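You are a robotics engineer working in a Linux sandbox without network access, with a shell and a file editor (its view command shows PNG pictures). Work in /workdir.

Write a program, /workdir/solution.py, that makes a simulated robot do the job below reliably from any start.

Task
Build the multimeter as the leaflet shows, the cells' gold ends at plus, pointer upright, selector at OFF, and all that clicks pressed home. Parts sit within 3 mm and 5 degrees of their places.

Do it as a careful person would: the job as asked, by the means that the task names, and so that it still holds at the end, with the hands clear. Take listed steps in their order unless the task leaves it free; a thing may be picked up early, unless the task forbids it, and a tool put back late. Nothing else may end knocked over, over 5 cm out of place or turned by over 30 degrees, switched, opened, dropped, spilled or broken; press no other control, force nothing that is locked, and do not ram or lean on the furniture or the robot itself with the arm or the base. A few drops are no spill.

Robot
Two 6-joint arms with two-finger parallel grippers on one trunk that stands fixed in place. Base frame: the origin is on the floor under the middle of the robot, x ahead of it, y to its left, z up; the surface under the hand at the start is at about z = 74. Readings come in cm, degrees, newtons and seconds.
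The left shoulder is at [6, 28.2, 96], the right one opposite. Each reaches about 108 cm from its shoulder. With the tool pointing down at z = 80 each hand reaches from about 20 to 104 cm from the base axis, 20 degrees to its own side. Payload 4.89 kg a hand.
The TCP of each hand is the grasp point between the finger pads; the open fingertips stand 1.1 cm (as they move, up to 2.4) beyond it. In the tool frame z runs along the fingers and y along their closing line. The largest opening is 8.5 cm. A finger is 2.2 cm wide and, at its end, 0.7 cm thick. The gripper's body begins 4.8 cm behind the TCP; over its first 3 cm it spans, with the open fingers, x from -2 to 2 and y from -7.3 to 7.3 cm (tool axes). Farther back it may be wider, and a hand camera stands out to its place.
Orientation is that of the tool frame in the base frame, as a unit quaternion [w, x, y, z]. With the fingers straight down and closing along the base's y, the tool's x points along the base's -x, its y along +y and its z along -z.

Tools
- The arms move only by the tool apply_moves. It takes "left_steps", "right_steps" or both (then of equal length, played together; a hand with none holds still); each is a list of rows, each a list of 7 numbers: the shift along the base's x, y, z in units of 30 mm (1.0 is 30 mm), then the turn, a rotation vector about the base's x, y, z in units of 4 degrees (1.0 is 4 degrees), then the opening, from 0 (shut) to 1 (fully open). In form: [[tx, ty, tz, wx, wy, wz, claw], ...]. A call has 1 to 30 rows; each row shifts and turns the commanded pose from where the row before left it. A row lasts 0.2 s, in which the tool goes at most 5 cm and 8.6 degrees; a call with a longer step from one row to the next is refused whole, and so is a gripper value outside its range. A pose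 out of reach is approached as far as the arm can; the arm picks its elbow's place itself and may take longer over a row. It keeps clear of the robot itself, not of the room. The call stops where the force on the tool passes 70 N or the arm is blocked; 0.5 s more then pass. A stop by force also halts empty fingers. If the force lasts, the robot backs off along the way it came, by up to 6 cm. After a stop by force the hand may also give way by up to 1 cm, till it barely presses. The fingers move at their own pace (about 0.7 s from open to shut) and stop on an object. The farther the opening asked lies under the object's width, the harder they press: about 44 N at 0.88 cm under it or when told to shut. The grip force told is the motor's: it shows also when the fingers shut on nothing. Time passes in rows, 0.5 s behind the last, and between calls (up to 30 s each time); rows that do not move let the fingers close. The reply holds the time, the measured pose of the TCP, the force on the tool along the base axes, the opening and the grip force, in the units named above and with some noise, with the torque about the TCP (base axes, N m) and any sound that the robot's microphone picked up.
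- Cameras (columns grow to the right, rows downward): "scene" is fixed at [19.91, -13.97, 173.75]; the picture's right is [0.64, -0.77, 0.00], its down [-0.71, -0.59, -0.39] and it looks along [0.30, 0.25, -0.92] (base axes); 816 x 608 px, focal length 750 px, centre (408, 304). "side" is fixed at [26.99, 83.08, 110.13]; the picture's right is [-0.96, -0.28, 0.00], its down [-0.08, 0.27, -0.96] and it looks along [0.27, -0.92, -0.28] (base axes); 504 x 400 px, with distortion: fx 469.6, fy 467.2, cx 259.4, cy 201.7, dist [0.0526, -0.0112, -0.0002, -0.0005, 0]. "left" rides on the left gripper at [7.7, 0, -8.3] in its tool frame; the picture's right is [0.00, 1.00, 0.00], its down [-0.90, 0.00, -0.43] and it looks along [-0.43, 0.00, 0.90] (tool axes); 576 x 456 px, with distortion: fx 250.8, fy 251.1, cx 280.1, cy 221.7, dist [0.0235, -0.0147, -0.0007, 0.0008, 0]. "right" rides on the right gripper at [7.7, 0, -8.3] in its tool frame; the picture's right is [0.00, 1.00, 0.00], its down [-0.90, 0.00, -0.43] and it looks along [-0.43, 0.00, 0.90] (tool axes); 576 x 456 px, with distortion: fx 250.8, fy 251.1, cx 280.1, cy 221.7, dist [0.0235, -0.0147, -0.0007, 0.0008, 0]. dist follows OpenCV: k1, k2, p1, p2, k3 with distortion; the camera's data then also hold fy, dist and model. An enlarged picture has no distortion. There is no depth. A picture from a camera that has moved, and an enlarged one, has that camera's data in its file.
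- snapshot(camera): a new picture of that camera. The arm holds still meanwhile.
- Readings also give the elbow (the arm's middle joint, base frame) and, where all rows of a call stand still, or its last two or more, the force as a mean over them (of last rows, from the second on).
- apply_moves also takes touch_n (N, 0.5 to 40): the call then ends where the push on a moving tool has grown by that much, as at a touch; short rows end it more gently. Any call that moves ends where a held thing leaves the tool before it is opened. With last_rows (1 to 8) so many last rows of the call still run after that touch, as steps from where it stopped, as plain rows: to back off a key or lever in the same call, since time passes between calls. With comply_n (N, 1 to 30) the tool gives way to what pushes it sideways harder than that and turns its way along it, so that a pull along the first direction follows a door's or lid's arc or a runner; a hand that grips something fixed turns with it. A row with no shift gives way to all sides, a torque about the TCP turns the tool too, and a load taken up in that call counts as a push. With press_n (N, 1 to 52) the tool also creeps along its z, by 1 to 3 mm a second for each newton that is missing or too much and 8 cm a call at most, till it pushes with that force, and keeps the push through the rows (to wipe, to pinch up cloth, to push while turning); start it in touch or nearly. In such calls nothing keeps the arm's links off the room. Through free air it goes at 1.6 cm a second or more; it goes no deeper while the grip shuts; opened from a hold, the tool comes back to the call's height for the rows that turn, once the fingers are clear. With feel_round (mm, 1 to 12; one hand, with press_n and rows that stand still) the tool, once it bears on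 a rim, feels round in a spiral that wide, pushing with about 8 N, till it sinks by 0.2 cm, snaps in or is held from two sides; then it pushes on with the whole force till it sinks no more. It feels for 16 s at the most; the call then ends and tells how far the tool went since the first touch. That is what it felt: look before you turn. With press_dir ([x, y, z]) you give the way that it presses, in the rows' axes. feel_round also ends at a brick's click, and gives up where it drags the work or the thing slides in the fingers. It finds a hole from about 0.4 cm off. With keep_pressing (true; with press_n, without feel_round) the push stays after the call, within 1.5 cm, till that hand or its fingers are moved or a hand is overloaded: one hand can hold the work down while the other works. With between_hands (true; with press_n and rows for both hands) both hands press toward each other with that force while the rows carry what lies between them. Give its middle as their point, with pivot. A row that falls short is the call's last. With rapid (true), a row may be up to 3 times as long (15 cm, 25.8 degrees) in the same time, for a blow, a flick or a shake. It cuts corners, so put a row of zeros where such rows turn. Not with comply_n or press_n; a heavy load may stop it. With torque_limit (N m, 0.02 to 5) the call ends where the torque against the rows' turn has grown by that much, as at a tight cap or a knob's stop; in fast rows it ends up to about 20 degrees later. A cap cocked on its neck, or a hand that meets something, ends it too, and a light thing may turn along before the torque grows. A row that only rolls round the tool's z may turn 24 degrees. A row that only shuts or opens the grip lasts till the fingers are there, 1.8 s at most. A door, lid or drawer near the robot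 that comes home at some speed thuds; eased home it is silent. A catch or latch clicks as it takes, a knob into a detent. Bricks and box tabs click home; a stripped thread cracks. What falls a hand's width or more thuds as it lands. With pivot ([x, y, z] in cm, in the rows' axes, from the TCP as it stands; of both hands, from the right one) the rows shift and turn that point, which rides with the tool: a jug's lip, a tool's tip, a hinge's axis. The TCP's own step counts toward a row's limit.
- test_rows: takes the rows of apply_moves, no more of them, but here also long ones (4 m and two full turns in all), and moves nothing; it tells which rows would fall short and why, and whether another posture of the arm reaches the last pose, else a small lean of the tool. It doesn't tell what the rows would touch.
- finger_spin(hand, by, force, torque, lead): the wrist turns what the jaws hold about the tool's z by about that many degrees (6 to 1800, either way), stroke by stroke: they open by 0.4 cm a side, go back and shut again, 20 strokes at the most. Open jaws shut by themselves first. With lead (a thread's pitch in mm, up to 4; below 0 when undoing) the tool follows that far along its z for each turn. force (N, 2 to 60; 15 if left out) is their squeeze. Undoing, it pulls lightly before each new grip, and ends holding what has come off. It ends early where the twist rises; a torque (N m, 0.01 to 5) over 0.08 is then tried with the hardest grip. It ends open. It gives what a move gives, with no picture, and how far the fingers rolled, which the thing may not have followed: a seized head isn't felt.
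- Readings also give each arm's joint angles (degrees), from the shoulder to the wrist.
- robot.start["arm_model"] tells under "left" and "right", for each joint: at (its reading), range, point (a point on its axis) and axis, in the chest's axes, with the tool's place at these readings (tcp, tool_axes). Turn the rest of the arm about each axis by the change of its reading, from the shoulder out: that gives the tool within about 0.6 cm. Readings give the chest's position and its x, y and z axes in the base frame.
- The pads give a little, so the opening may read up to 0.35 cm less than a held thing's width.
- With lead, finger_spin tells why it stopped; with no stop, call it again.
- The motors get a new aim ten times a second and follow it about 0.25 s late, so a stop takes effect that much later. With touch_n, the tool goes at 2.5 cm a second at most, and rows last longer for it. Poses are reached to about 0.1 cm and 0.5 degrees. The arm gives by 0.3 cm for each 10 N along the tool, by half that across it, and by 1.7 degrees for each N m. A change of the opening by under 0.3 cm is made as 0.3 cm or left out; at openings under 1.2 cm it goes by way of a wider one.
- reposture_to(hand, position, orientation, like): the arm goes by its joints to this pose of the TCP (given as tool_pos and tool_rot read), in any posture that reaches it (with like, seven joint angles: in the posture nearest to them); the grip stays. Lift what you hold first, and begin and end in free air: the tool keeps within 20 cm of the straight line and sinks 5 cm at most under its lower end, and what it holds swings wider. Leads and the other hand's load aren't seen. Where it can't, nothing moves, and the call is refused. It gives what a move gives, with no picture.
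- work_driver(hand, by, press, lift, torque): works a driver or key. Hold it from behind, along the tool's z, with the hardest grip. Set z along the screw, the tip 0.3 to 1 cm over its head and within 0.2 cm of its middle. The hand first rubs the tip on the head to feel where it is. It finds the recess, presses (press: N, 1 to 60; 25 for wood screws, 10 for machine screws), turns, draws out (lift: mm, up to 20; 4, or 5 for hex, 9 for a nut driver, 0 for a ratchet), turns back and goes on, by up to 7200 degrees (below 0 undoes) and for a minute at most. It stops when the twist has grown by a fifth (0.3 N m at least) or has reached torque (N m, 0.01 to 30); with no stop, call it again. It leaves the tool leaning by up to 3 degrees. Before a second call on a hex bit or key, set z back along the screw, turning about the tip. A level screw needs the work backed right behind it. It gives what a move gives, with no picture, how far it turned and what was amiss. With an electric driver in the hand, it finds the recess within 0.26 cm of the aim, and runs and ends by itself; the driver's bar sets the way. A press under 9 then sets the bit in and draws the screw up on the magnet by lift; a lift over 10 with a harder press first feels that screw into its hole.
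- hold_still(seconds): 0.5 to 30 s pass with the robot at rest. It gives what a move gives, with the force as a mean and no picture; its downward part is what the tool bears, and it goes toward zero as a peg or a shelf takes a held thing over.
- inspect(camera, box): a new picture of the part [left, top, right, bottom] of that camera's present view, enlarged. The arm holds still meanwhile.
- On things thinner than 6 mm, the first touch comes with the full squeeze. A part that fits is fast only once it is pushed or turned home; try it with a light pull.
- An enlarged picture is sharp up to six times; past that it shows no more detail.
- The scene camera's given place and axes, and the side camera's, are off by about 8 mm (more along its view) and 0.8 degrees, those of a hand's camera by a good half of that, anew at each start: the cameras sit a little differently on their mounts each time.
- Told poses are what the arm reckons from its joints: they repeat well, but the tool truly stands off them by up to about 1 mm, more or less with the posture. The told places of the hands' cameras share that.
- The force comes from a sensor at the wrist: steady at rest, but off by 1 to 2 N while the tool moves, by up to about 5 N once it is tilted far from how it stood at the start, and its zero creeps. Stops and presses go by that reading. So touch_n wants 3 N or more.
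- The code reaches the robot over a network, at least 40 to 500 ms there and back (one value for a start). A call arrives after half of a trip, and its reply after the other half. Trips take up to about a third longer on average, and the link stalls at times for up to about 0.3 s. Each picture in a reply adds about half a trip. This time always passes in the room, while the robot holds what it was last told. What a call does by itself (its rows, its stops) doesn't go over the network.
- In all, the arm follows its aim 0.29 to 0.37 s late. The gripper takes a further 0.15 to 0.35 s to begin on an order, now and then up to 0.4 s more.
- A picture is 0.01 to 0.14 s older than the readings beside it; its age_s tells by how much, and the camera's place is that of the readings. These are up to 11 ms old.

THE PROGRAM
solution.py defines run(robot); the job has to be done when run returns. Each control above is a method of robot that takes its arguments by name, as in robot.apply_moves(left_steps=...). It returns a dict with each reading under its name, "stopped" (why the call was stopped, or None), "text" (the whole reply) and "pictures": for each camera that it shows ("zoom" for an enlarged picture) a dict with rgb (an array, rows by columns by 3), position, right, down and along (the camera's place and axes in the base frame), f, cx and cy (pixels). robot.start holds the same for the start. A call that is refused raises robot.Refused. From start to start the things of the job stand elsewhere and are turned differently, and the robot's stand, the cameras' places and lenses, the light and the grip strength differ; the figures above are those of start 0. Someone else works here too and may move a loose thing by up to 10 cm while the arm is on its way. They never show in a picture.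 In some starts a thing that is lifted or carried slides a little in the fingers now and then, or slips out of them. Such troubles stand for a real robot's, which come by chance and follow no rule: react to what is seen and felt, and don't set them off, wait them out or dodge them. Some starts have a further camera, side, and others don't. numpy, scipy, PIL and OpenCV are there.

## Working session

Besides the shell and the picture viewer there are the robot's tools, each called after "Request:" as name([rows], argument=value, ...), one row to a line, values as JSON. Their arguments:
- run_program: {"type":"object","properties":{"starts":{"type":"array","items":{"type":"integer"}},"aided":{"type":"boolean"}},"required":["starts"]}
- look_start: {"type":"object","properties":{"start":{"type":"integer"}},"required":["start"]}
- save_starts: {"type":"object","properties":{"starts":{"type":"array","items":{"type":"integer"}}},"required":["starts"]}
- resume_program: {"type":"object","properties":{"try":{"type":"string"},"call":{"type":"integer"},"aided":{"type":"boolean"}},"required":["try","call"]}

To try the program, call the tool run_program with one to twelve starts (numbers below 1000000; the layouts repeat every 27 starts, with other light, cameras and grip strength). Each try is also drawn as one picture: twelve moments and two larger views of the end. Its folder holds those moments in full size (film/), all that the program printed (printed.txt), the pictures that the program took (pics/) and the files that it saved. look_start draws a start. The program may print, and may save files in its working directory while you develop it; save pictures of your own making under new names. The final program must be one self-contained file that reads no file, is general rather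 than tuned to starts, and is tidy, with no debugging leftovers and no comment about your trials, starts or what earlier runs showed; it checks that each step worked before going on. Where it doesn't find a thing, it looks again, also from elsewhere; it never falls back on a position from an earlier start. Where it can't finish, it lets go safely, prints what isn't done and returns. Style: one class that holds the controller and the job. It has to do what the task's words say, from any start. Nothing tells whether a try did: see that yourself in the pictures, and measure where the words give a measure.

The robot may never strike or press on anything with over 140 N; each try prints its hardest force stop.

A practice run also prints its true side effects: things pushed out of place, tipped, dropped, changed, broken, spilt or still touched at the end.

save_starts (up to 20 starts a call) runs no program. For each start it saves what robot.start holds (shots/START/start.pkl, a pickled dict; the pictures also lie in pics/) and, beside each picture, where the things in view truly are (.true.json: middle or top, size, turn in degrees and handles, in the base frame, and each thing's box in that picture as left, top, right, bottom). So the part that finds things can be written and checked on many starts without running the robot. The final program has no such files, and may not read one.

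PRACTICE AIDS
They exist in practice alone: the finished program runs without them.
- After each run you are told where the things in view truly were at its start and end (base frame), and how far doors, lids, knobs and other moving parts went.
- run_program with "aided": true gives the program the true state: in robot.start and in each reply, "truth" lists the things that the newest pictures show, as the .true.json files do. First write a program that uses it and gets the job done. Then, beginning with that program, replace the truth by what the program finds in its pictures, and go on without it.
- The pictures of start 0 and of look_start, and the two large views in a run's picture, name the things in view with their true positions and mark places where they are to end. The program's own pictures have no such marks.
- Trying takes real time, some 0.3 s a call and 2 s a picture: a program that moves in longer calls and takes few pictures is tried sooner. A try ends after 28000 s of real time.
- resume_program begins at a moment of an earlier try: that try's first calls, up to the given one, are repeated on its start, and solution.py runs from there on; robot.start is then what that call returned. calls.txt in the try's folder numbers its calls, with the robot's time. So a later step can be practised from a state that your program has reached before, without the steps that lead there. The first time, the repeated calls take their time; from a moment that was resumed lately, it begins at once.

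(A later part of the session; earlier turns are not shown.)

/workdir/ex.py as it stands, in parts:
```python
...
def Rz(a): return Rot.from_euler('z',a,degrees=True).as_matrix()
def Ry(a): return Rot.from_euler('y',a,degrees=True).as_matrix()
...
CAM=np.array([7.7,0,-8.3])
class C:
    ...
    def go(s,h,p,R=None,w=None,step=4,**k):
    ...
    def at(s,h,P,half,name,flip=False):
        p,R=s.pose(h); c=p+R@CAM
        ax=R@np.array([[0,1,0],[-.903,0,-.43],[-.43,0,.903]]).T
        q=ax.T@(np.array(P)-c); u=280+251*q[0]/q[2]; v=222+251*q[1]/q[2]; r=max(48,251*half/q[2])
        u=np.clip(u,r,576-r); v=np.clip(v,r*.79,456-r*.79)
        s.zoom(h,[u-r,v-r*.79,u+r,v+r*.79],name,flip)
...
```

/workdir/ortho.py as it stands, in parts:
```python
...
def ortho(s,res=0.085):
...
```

View /workdir/v/o0.png

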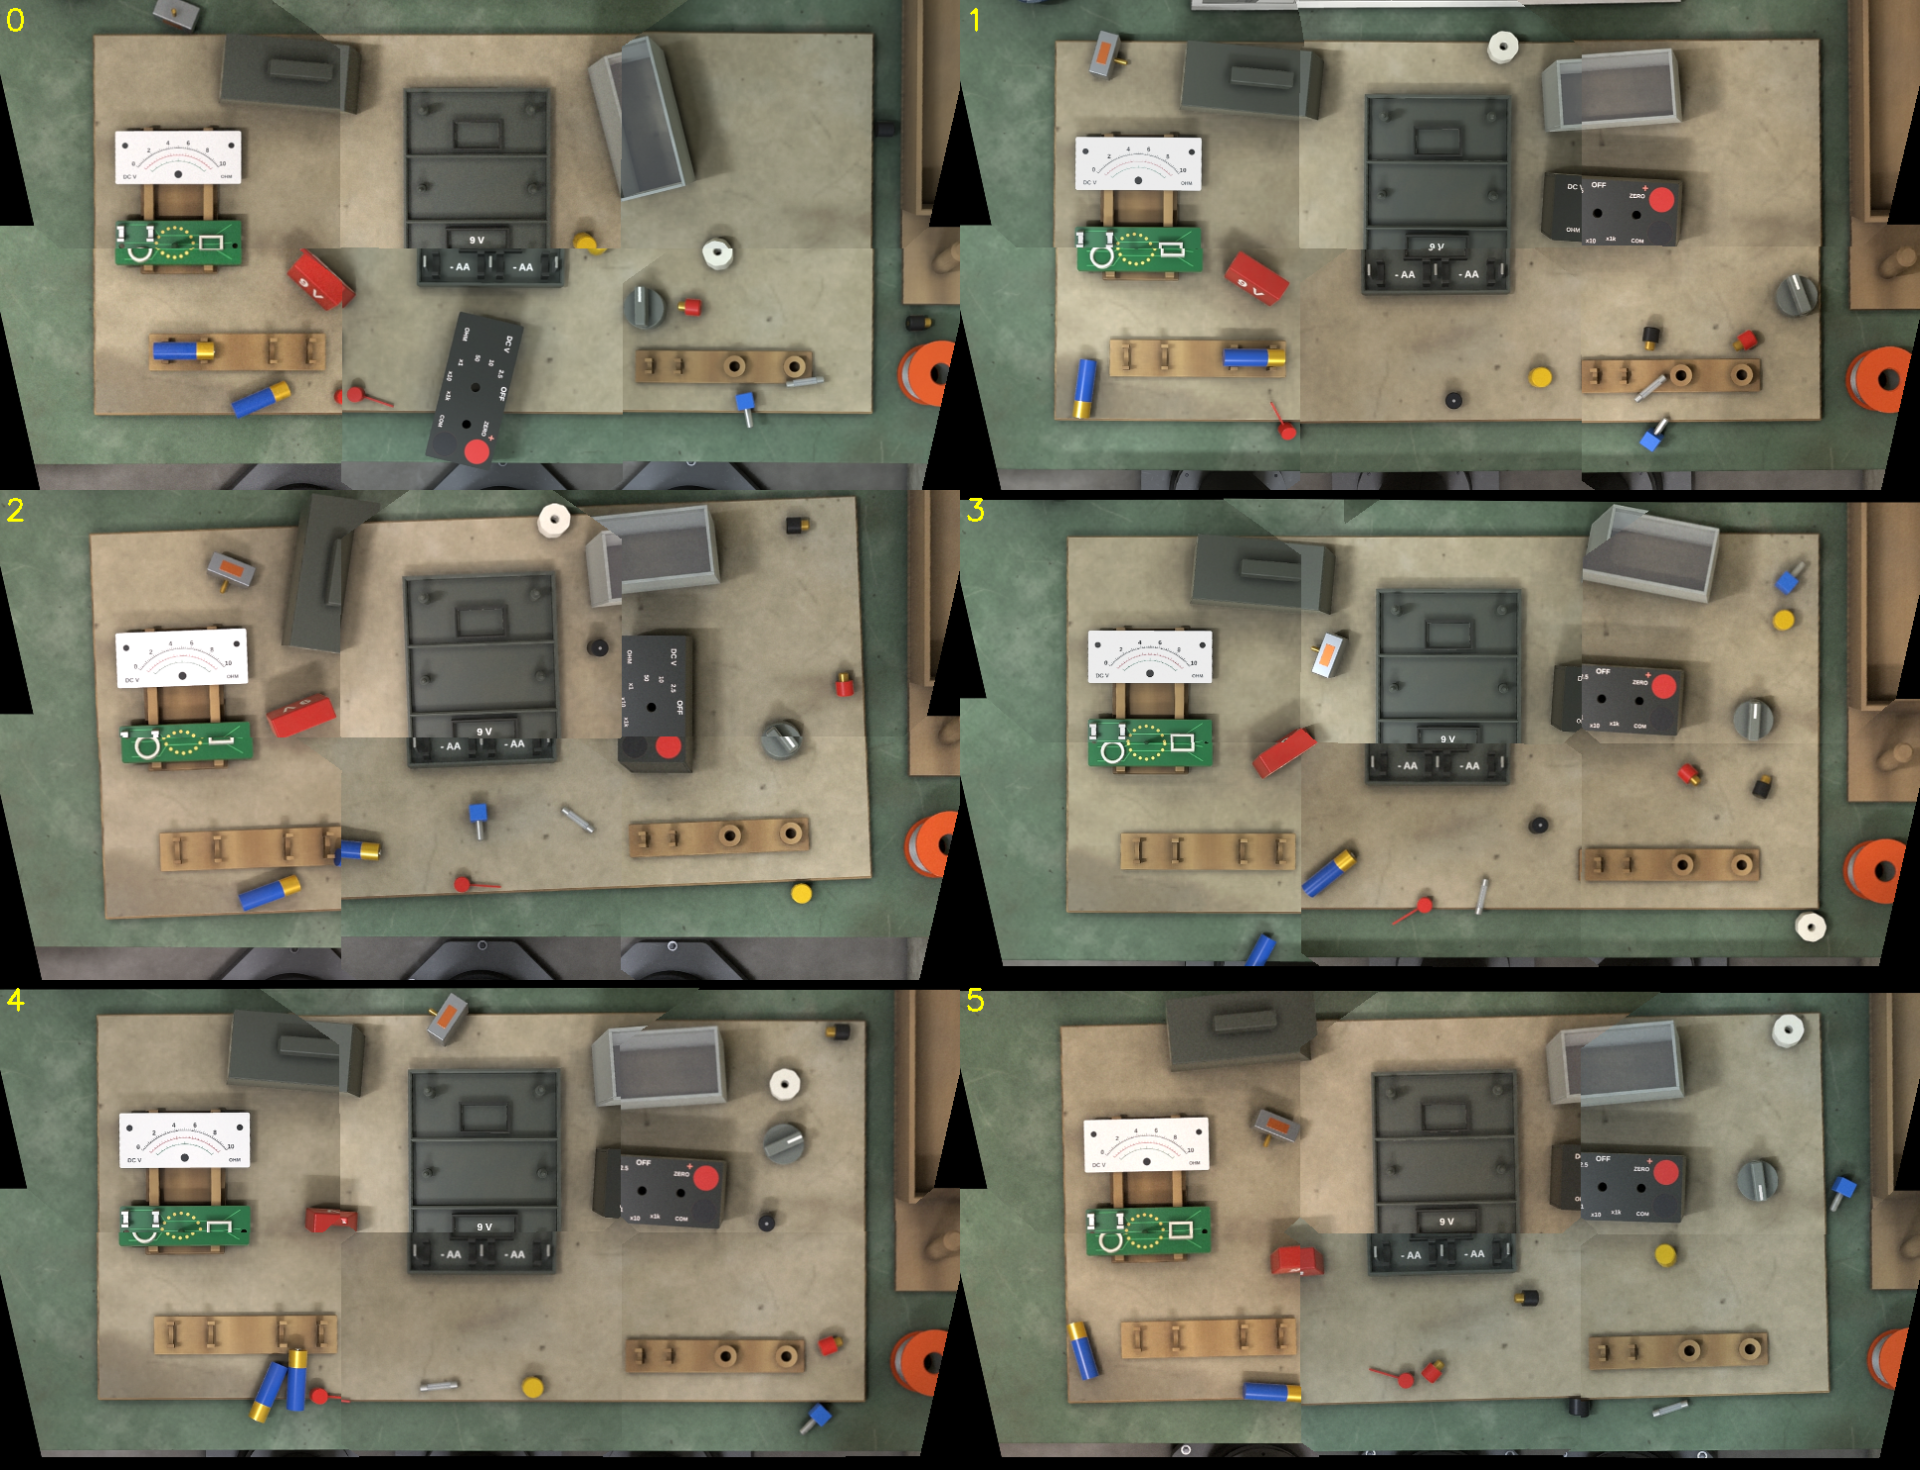

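View /workdir/v/o1.png

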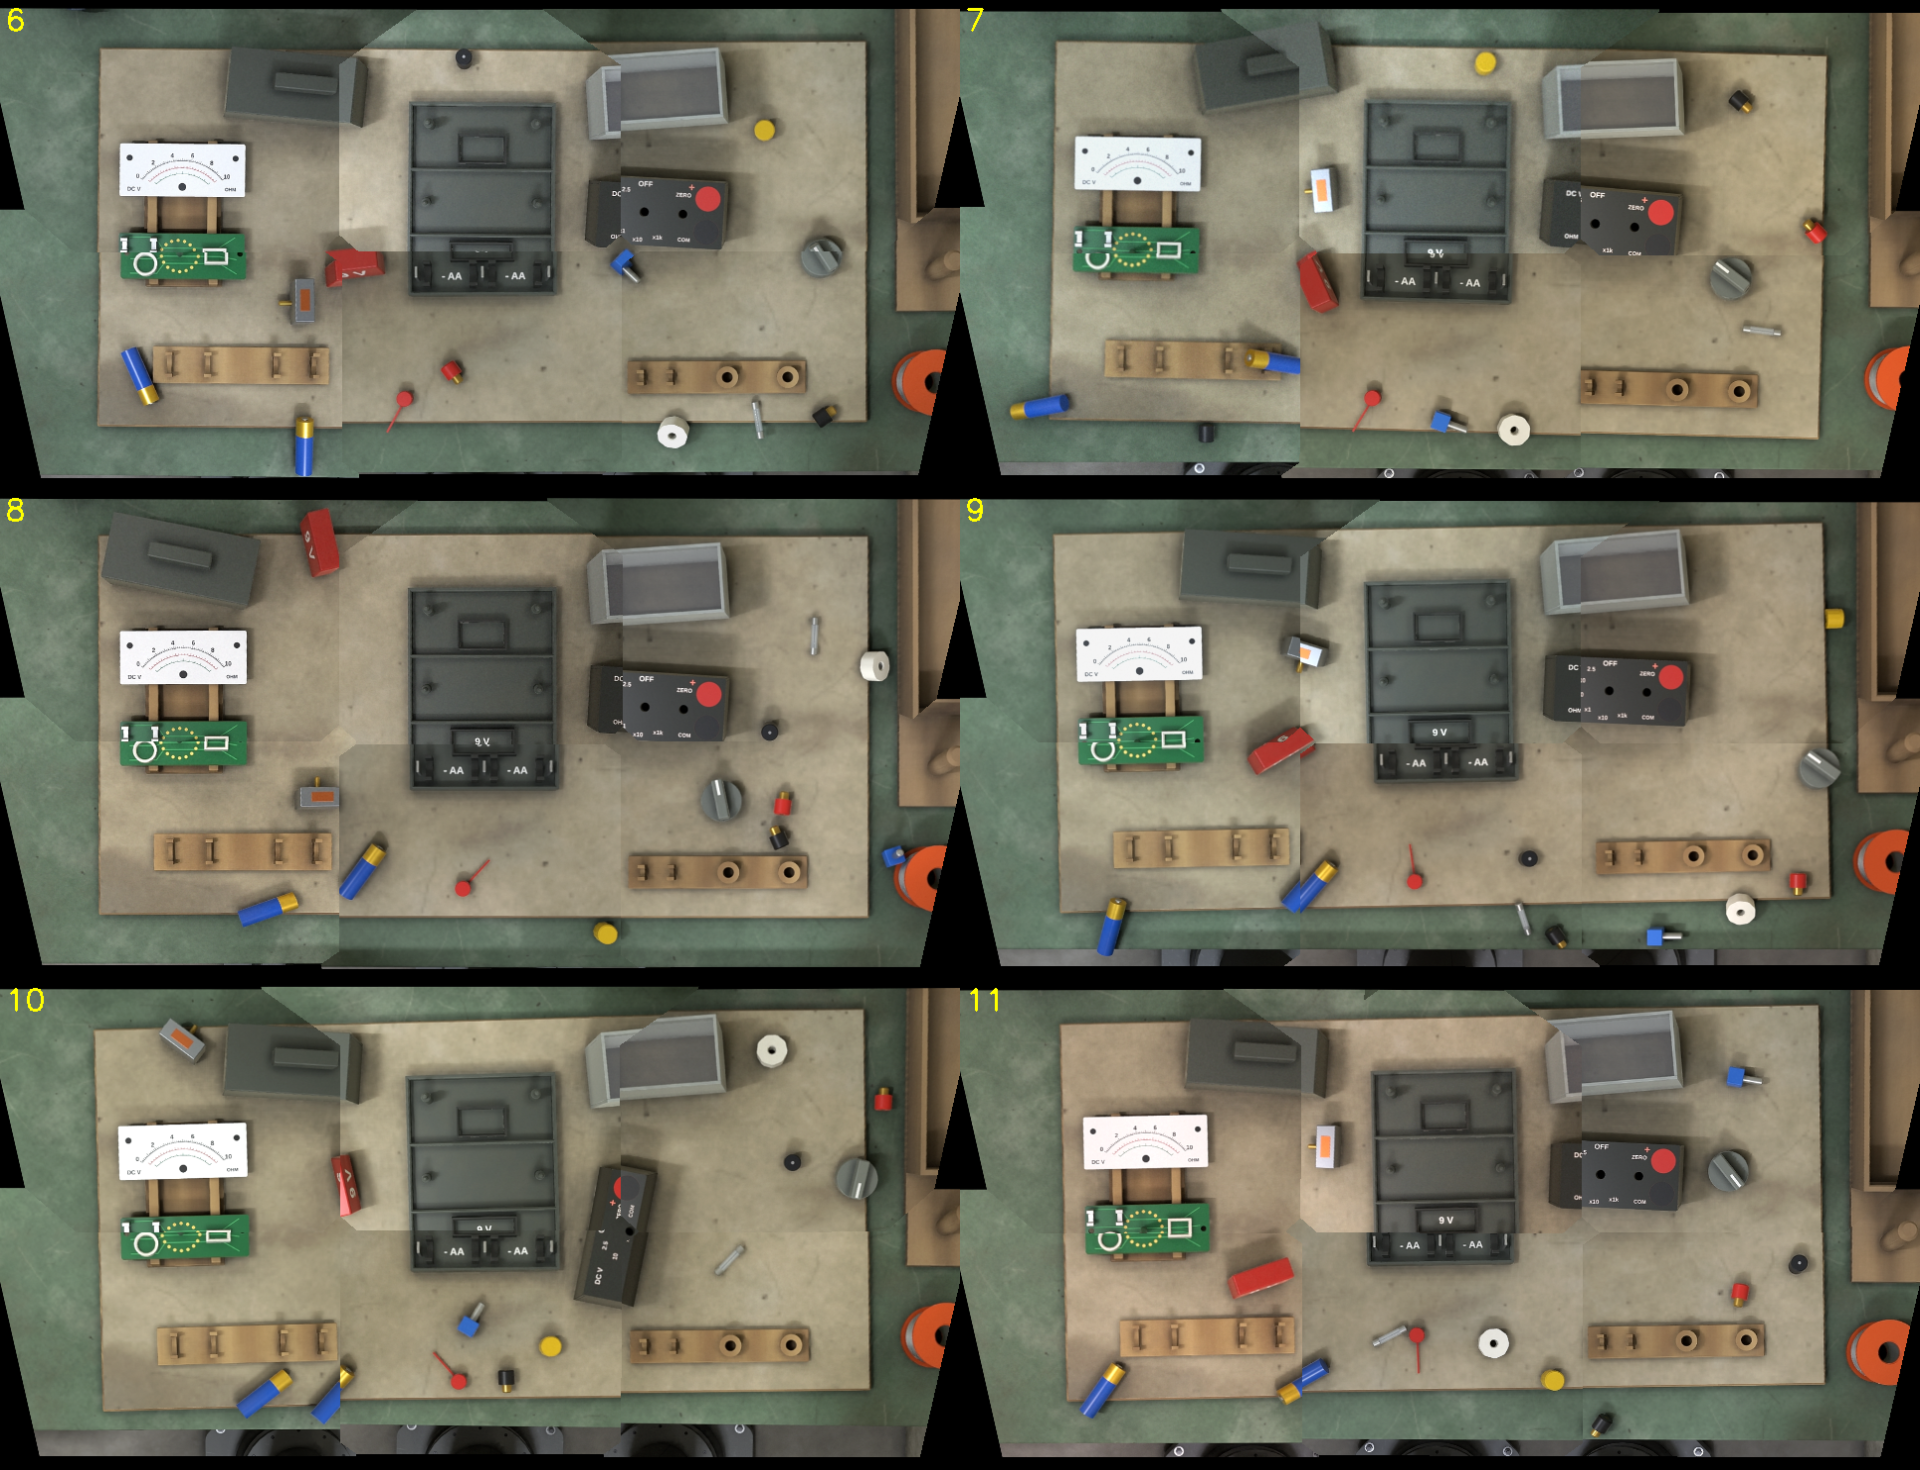

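View /workdir/v/o2.png

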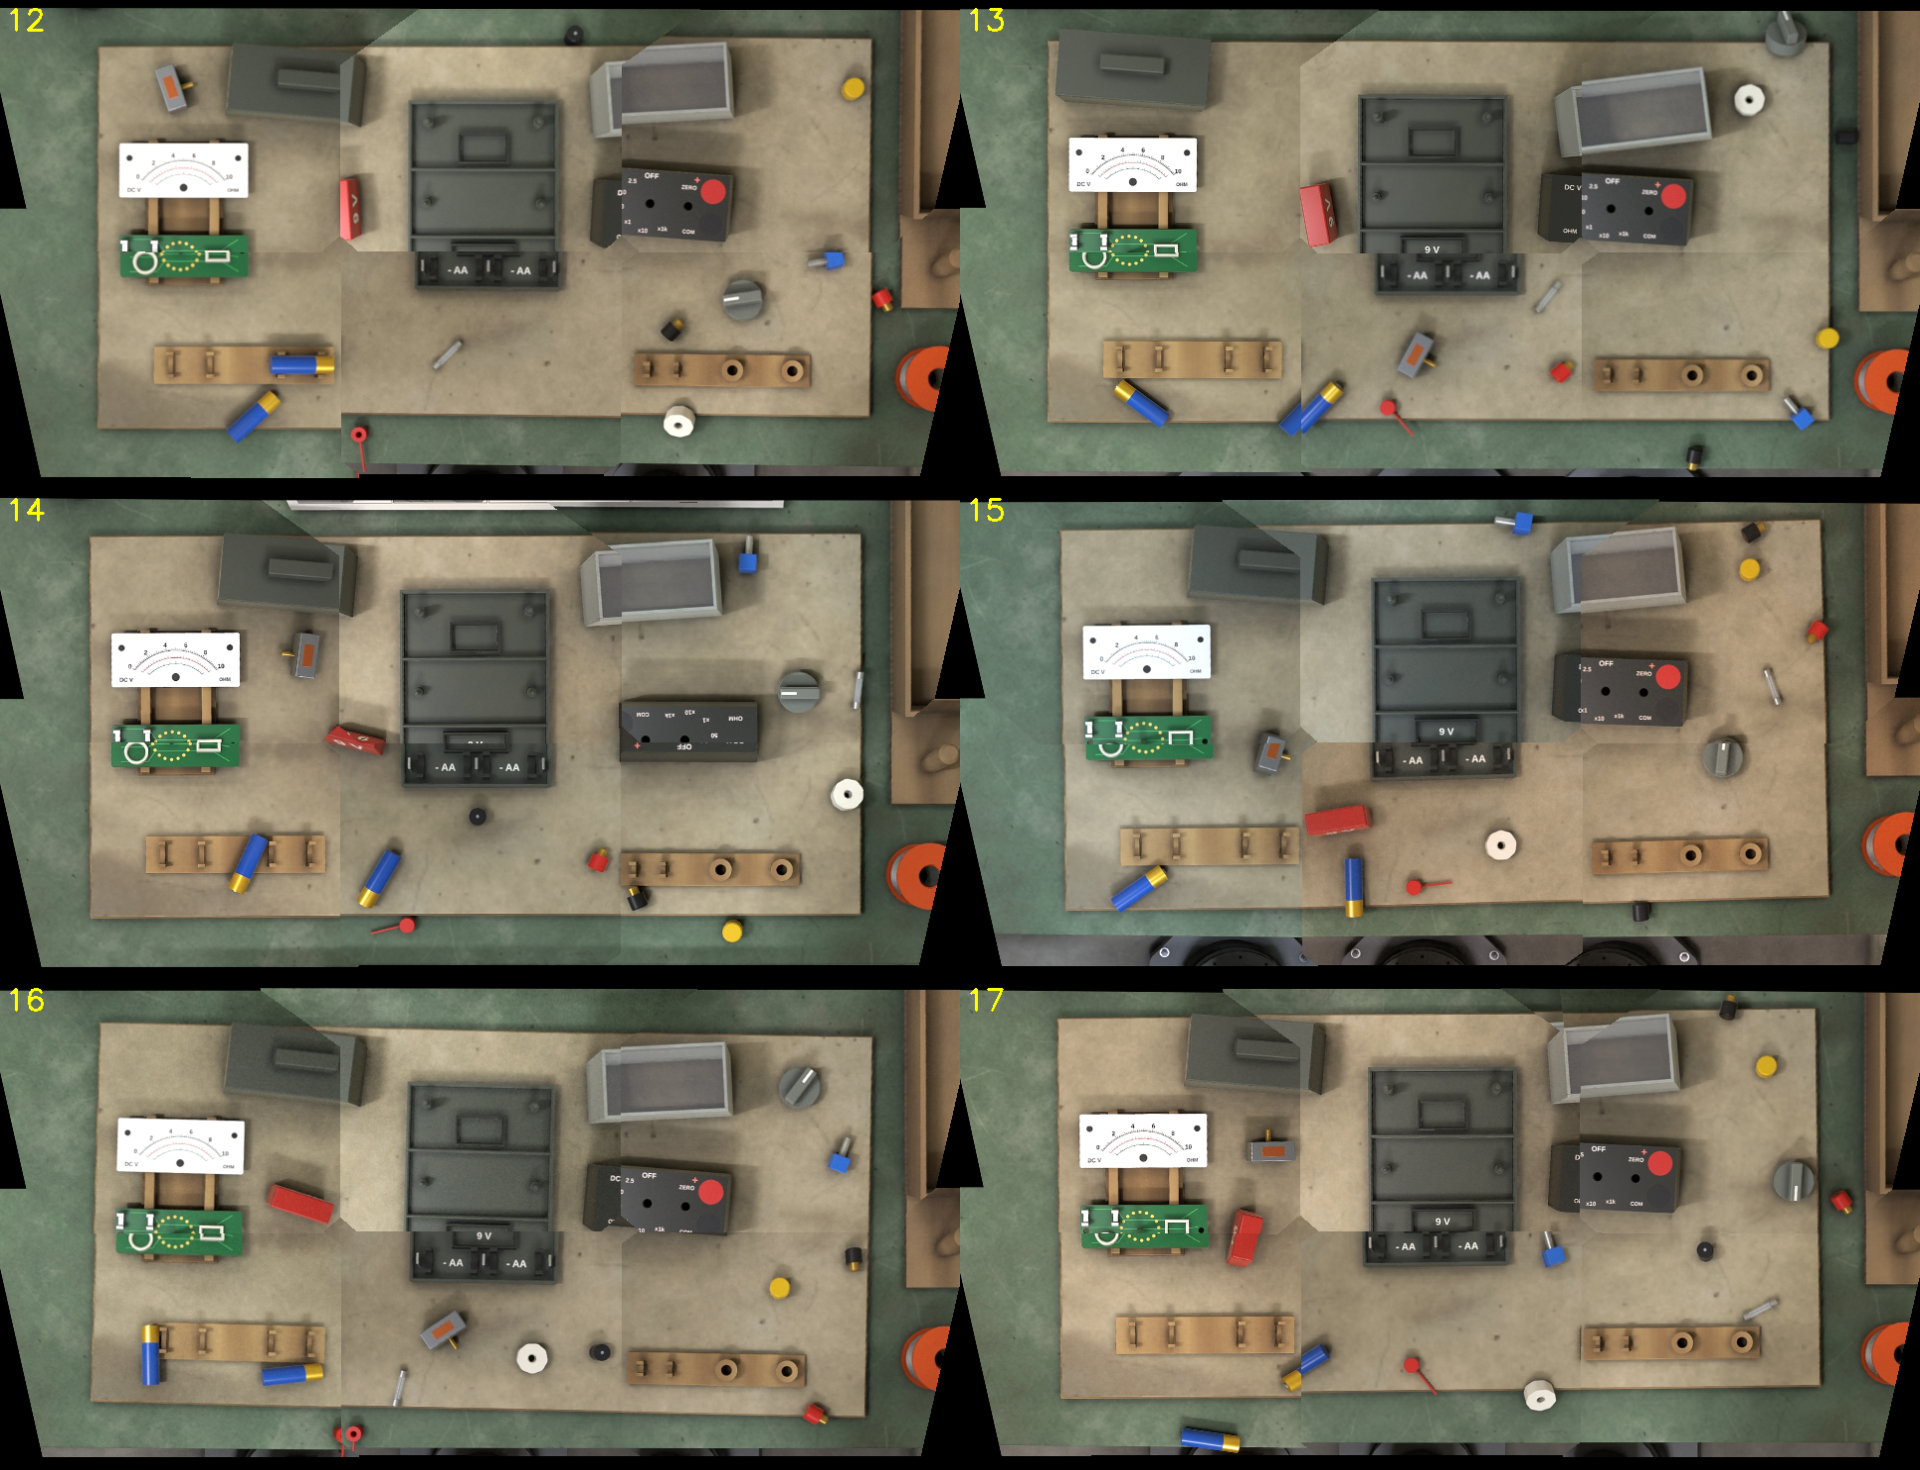

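View /workdir/v/o3.png

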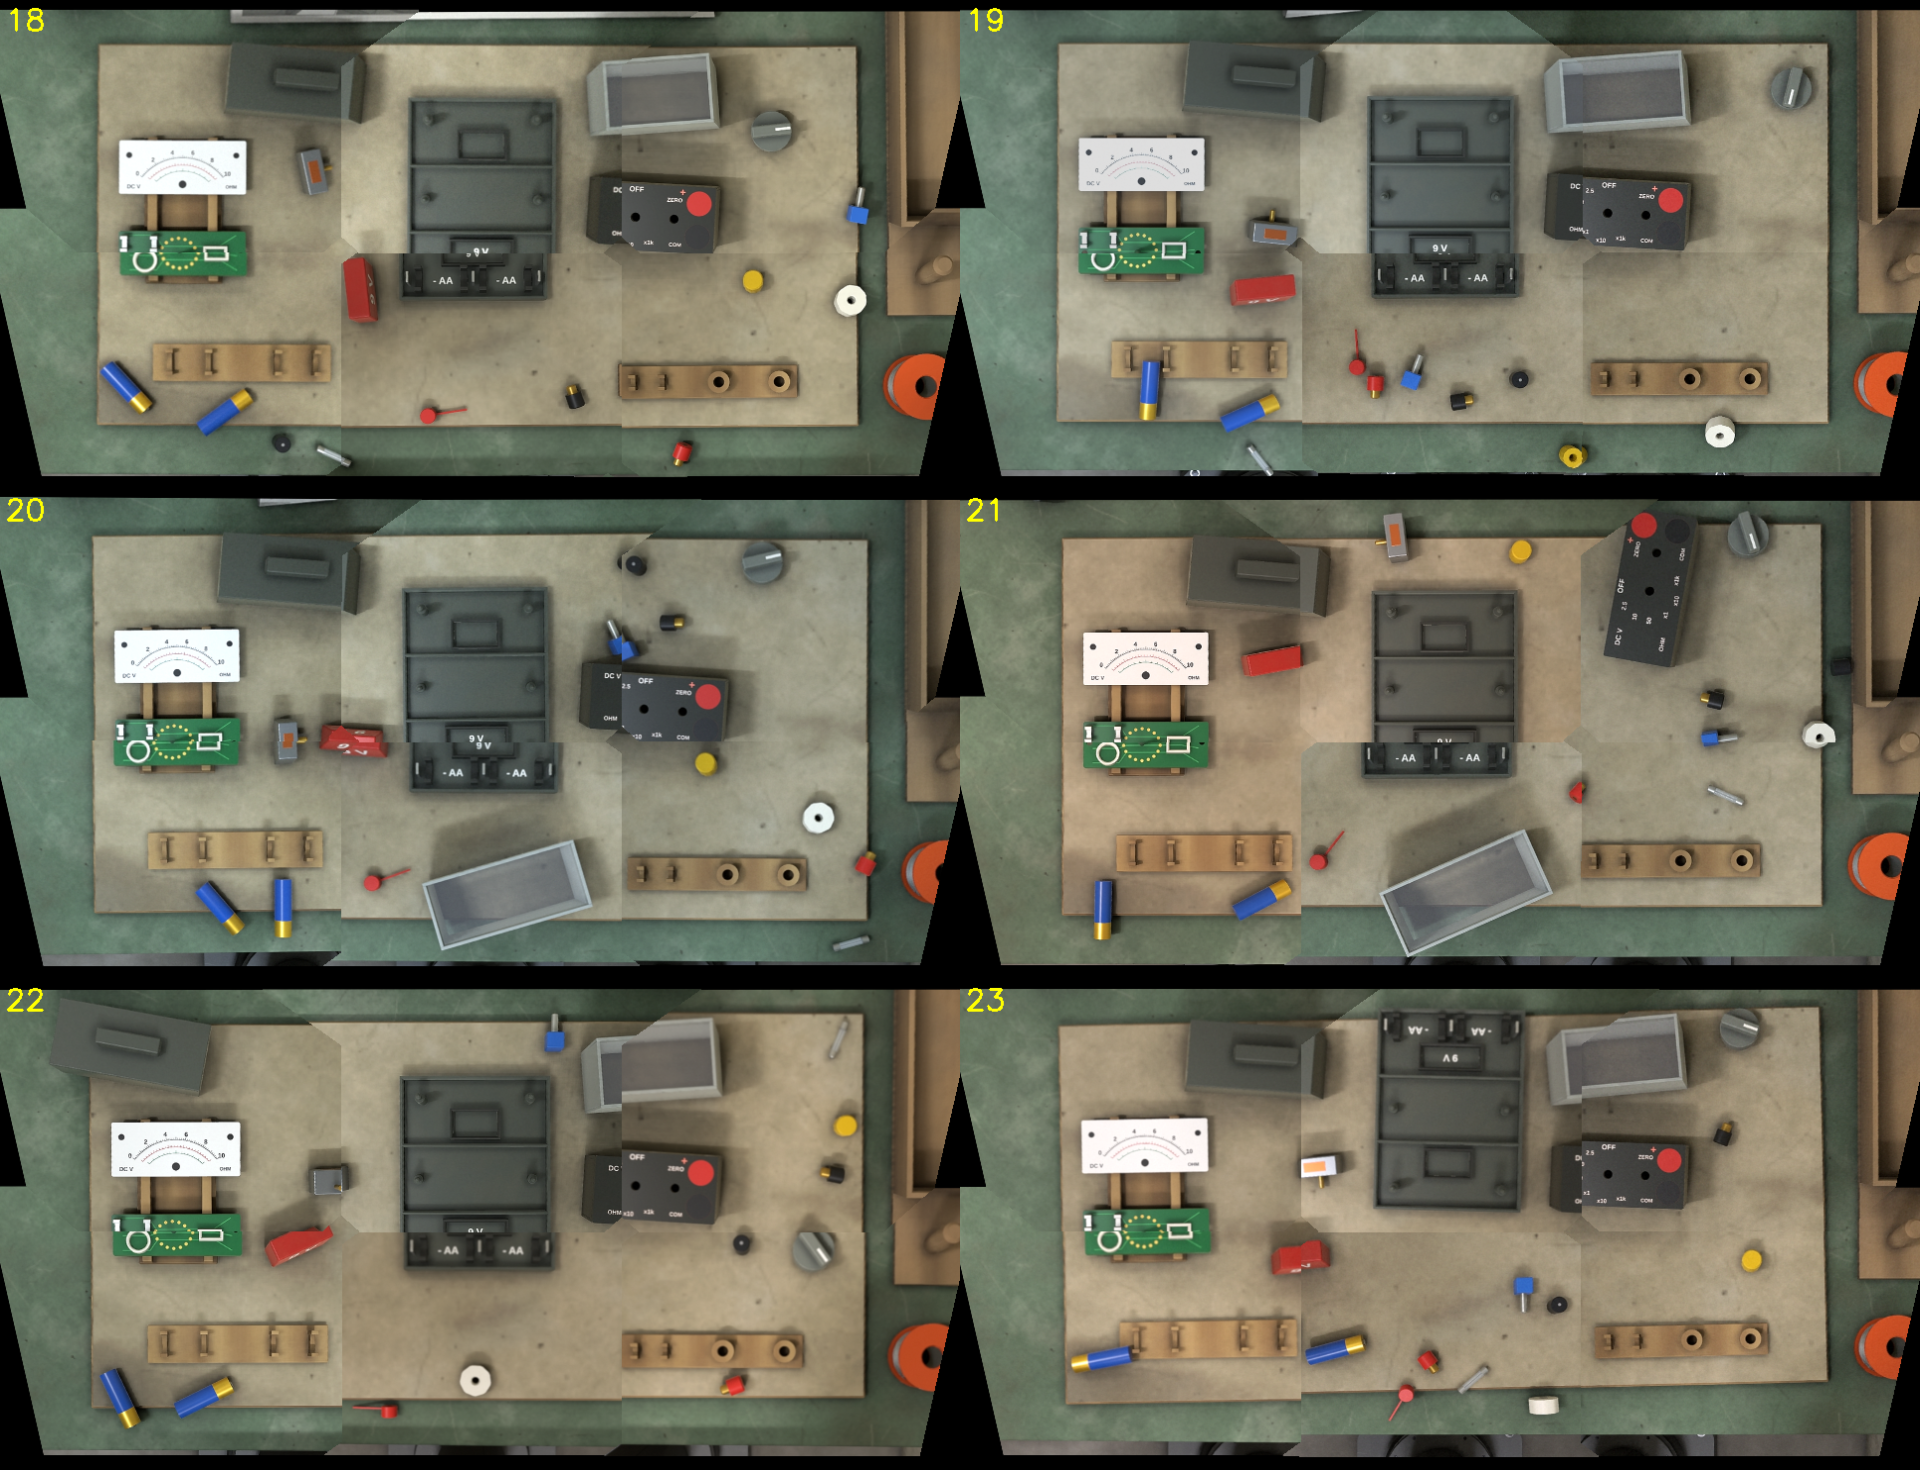

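View /workdir/v/o4.png

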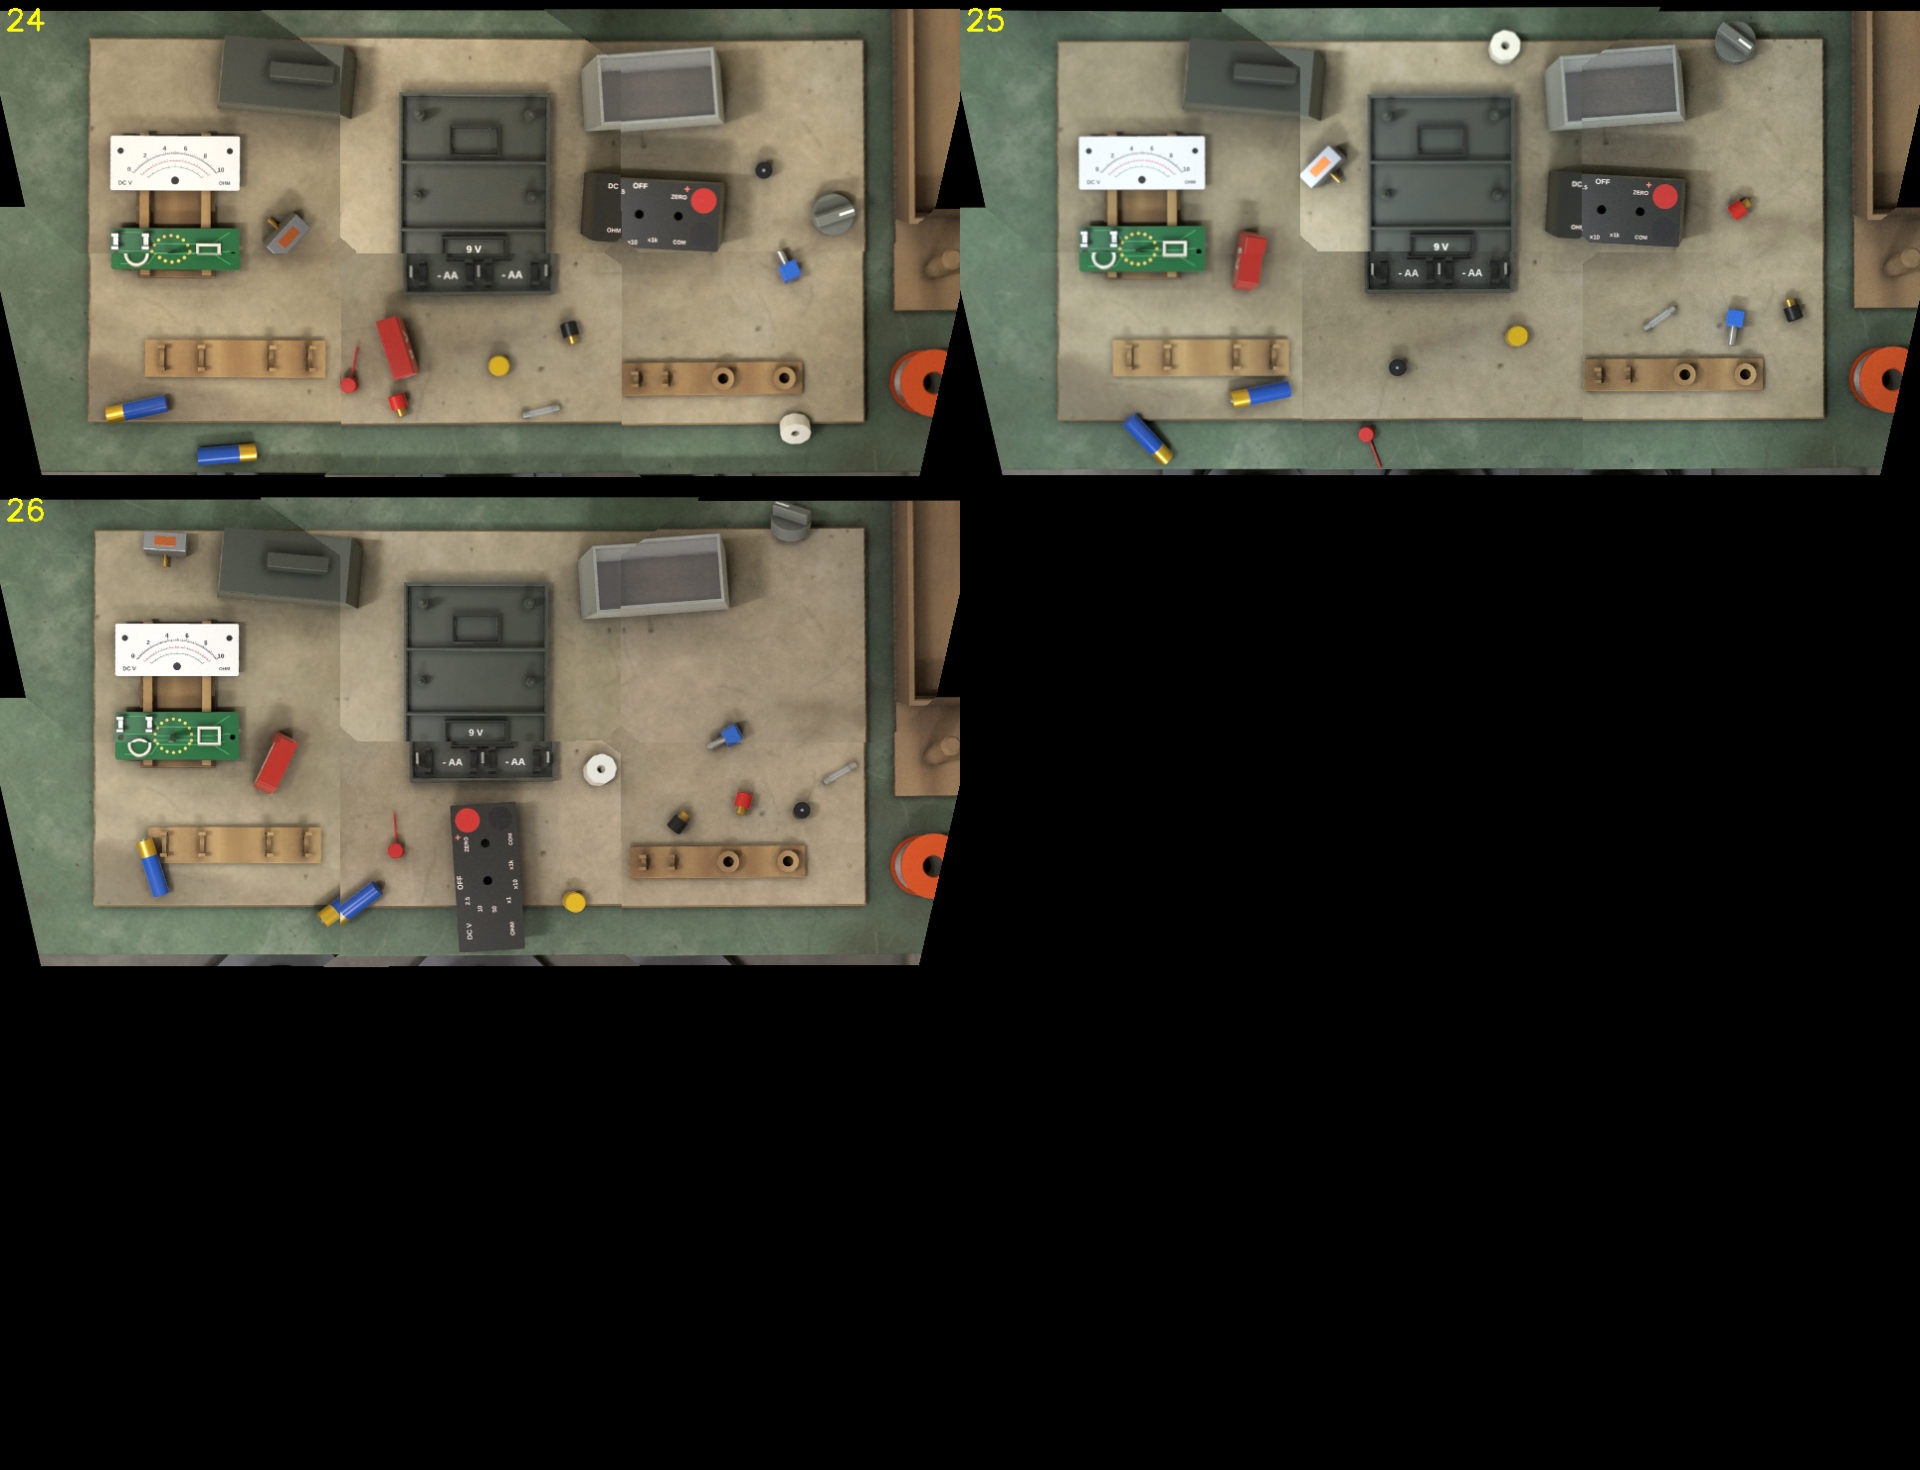

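```bash
cd /workdir
cat > ba.py <<'E'
import pickle,glob,numpy as np,cv2
from scipy.optimize import least_squares
from scipy.spatial.transform import Rotation as Rot
np.set_printoptions(precision=3,suppress=True,linewidth=160)
F=sorted(glob.glob('runs/005_start4/*.pkl')+glob.glob('runs/006_start4/*.pkl'))
V=[pickle.load(open(f,'rb')) for f in F]
A=[]
for v in V:
    p,R=v['tool']; v['R']=np.array([v['right'],v['down'],v['along']]).T
    A.append(np.r_[R.T@(v['position']-p),np.degrees(Rot.from_matrix(R.T@v['R']).as_rotvec())])
A=np.array(A); print(A.mean(0),A.std(0)); print(A[::6])
sift=cv2.SIFT_create(contrastThreshold=0.015)
for v in V:
    k,d=sift.detectAndCompute(cv2.cvtColor(v['rgb'],cv2.COLOR_RGB2GRAY),None); v['d']=d
    v['ray']=np.array([[(q.pt[0]-v['cx'])/v['f'],(q.pt[1]-v['cy'])/v['f'],1] for q in k])
M=[]
for i in range(len(V)):
  for j in range(i):
    a,b=V[i],V[j]
    if a['d'] is None or b['d'] is None or len(a['d'])<3 or len(b['d'])<3 or np.linalg.norm(a['position']-b['position'])<3: continue
    m=[x for x,y in cv2.BFMatcher().knnMatch(a['d'],b['d'],k=2) if x.distance<0.7*y.distance]
    L=[]
    for x in m:
        ra=a['R']@a['ray'][x.queryIdx]; rb=b['R']@b['ray'][x.trainIdx]; n=np.cross(ra,rb); n/=np.linalg.norm(n)
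        t=np.linalg.lstsq(np.c_[ra,-rb],b['position']-a['position'],rcond=None)[0]; P=a['position']+ra*t[0]
        if abs(n@(a['position']-b['position']))<0.8 and 73<P[2]<100 and t.min()>5: L.append((i,j,x.queryIdx,x.trainIdx))
    if len(L)>=4: M+=L[:25]; print(F[i][-12:],F[j][-12:],len(L),end='; ')
M=np.array(M); print(len(M))
Ra=np.array([V[i]['R'] for i in M[:,0]]);Rb=np.array([V[i]['R'] for i in M[:,1]]);pa=np.array([V[i]['position'] for i in M[:,0]]);pb=np.array([V[i]['position'] for i in M[:,1]])
ua=np.array([V[i]['ray'][k] for i,k in M[:,[0,2]]]);ub=np.array([V[i]['ray'][k] for i,k in M[:,[1,3]]])
def res(x):
    dR=Rot.from_rotvec(np.radians(x[3:])).as_matrix()
    ra=np.einsum('nij,nj->ni',Ra,ua@dR.T);rb=np.einsum('nij,nj->ni',Rb,ub@dR.T); n=np.cross(ra,rb);n/=np.linalg.norm(n,axis=1)[:,None]
    return ((pa+Ra@x[:3]-pb-Rb@x[:3])*n).sum(1)
r=least_squares(res,np.zeros(6),loss='cauchy',f_scale=0.02); print(r.x,np.median(abs(res(r.x))),np.median(abs(res(r.x*0))), np.sqrt(np.diag(np.linalg.inv(r.jac.T@r.jac)))*0.02)
E
python3 ba.py
```

```text
[  7.657  -0.03   -8.4   -20.006 -19.969  88.315] [0.063 0.037 0.035 0.106 0.114 0.059]
[[  7.598  -0.052  -8.436 -19.972 -19.865  88.397]
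 [  7.579  -0.076  -8.383 -20.139 -19.955  88.325]
 [  7.753   0.027  -8.375 -19.887 -20.105  88.268]
 [  7.598  -0.052  -8.436 -19.974 -19.863  88.396]
 [  7.598  -0.052  -8.436 -19.967 -19.861  88.397]
 [  7.598  -0.052  -8.436 -19.974 -19.863  88.396]
 [  7.667  -0.031  -8.401 -20.12  -19.965  88.266]
 [  7.614  -0.099  -8.407 -20.032 -19.827  88.326]
 [  7.675   0.02   -8.408 -20.004 -20.085  88.312]
 [  7.664  -0.032  -8.384 -20.148 -20.015  88.29 ]
 [  7.674  -0.031  -8.394 -20.116 -19.969  88.269]
 [  7.667  -0.031  -8.401 -20.12  -19.965  88.273]
 [  7.652  -0.01   -8.388 -19.949 -20.153  88.282]]
4/board1.pkl 4/board0.pkl 9; 4/board2.pkl 4/board0.pkl 14; 4/board2.pkl 4/board1.pkl 4; t4/case1.pkl t4/case0.pkl 9; t4/case2.pkl t4/case0.pkl 13; t4/case2.pkl t4/case1.pkl 9; /case_00.pkl t4/case1.pkl 9; /case_00.pkl t4/case2.pkl 8; /case_01.pkl t4/case1.pkl 13; /case_01.pkl t4/case2.pkl 17; 4/scale0.pkl 4/board1.pkl 6; rt4/bla2.pkl rt4/bla1.pkl 6; /buzzer2.pkl 4/panel0.pkl 13; t4/fixL0.pkl t4/cell0.pkl 6; t4/fixL1.pkl battery1.pkl 8; t4/fixL2.pkl t4/cell2.pkl 5; t4/fixR2.pkl t4/fixR0.pkl 6; t4/fuse2.pkl t4/fuse0.pkl 7; rt4/ptr0.pkl t4/fuse2.pkl 4; rt4/ptr1.pkl t4/cell1.pkl 11; rt4/ptr1.pkl t4/fixL1.pkl 4; rt4/ptr2.pkl t4/cell2.pkl 11; 4/rotor1.pkl t4/fixR0.pkl 4; 4/rotor2.pkl rt4/bla2.pkl 6; elector0.pkl /buzzer1.pkl 4; elector0.pkl t4/fixR1.pkl 5; elector0.pkl 4/rotor1.pkl 8; elector1.pkl /buzzer2.pkl 4; elector1.pkl rt4/red2.pkl 4; elector2.pkl 4/panel0.pkl 8; elector2.pkl 4/rotor2.pkl 4; elector2.pkl elector0.pkl 7; trimmer2.pkl t4/fixR2.pkl 4; trimmer2.pkl trimmer1.pkl 4; 4/wheel2.pkl t4/fuse0.pkl 18; 4/wheel2.pkl 4/wheel1.pkl 5; 277
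[-0.058 -0.382  0.387  0.362  0.416  0.481] 0.0551711994642361 0.2334088889599278 [0.018 0.049 0.06  0.05  0.038 0.037]
```

```bash
cd /workdir; cat ex.py > solution.py; cat >> solution.py <<'E'
def run(robot):
    c=C(robot); h='left'
    c.go('right',[55,-45,108],D)
    P=np.array([51.8,24.5,76.4]); p0=P+[5,0,13]
    c.go(h,p0,D)
    k=0
    for d in ([3,0,0],[-3,0,0],[0,3,0],[0,-3,0],[0,0,3],[0,0,-3],[.2,0,0],[.05,0,0]):
        d=np.array(d)/3
        robot.apply_moves(left_steps=[list(d)+[0,0,0,1]])
        a=robot.apply_moves(left_steps=[list(-d)+[0,0,0,1]])
        c.last=a; c.at(h,P,6,'rep%02d'%k); k+=1
        c.last=robot.hold_still(seconds=1); c.at(h,P,6,'rep%02d'%k); k+=1
    k=0
    for yaw in (0,60,120,-60,-120):
        for tilt,off,dist in ((0,0,22),(0,30,20),(-30,10,24),(25,30,22)):
            R=Rz(yaw)@Ry(tilt)@D
            d=R@np.array([-np.sin(np.radians(off)),0,np.cos(np.radians(off))])
            c.go(h,P-d*dist-R@CAM,R); c.last=robot.hold_still(seconds=.5); c.at(h,P,6,'cal%02d'%k); k+=1
E
```

```text
(no output)
```

Request:
run_program(starts=[4], aided=true)

```text
start 4: the program ran to its end; ended at 115 s after 102 calls; force stops 0; side effects: none; picture: runs/012_start4/film.png
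truly, at the start (base frame, cm): meter case middle [49.1, -1.0, 76.3], turned -90.0 degrees; block battery middle [45.1, 12.1, 76.2], turned 87.0 degrees; switch rotor middle [56.8, -26.9, 75.5], turned -10.0 degrees; scale plate middle [51.8, 24.5, 76.3], turned -90.0 degrees; round cell middle [30.3, 17.7, 75.6], turned 157.0 degrees; round cell middle [31.4, 15.4, 75.8], turned -2.0 degrees; battery cover middle [58.6, 15.0, 77.0], turned -95.0 degrees; range board middle [44.4, 24.5, 77.8], turned -90.0 degrees; meter fuse middle [31.0, 2.6, 75.2], turned 96.0 degrees; buzzer middle [45.2, -25.4, 75.6], turned 69.0 degrees; zero trimmer middle [27.9, -29.4, 74.7], turned 136.0 degrees; range panel middle [48.1, -16.0, 76.5], turned -93.0 degrees; range selector middle [51.8, -26.8, 75.9], turned -156.0 degrees; zero wheel middle [31.0, -5.3, 75.6], turned 129.0 degrees; red jack middle [34.6, -30.8, 75.6], turned -159.0 degrees; black jack middle [61.3, -31.3, 75.6], turned 179.0 degrees
truly, at the end (base frame, cm): meter case middle [49.1, -1.0, 76.3], turned -90.0 degrees; block battery middle [45.1, 12.1, 76.2], turned 87.0 degrees; switch rotor middle [56.8, -26.9, 75.5], turned -10.0 degrees; scale plate middle [51.8, 24.5, 76.3], turned -90.0 degrees; round cell middle [30.3, 17.7, 75.6], turned 157.0 degrees; round cell middle [31.4, 15.4, 75.8], turned -2.0 degrees; battery cover middle [58.6, 15.0, 77.0], turned -95.0 degrees; range board middle [44.4, 24.5, 77.8], turned -90.0 degrees; meter fuse middle [31.0, 2.6, 75.2], turned 96.0 degrees; buzzer middle [45.2, -25.4, 75.6], turned 69.0 degrees; zero trimmer middle [27.9, -29.4, 74.7], turned 136.0 degrees; range panel middle [48.1, -16.0, 76.5], turned -93.0 degrees; range selector middle [51.8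, -26.8, 75.9], turned -156.0 degrees; zero wheel middle [31.0, -5.3, 75.6], turned 129.0 degrees; red jack middle [34.6, -30.8, 75.6], turned -159.0 degrees; black jack middle [61.3, -31.3, 75.6], turned 179.0 degrees
```

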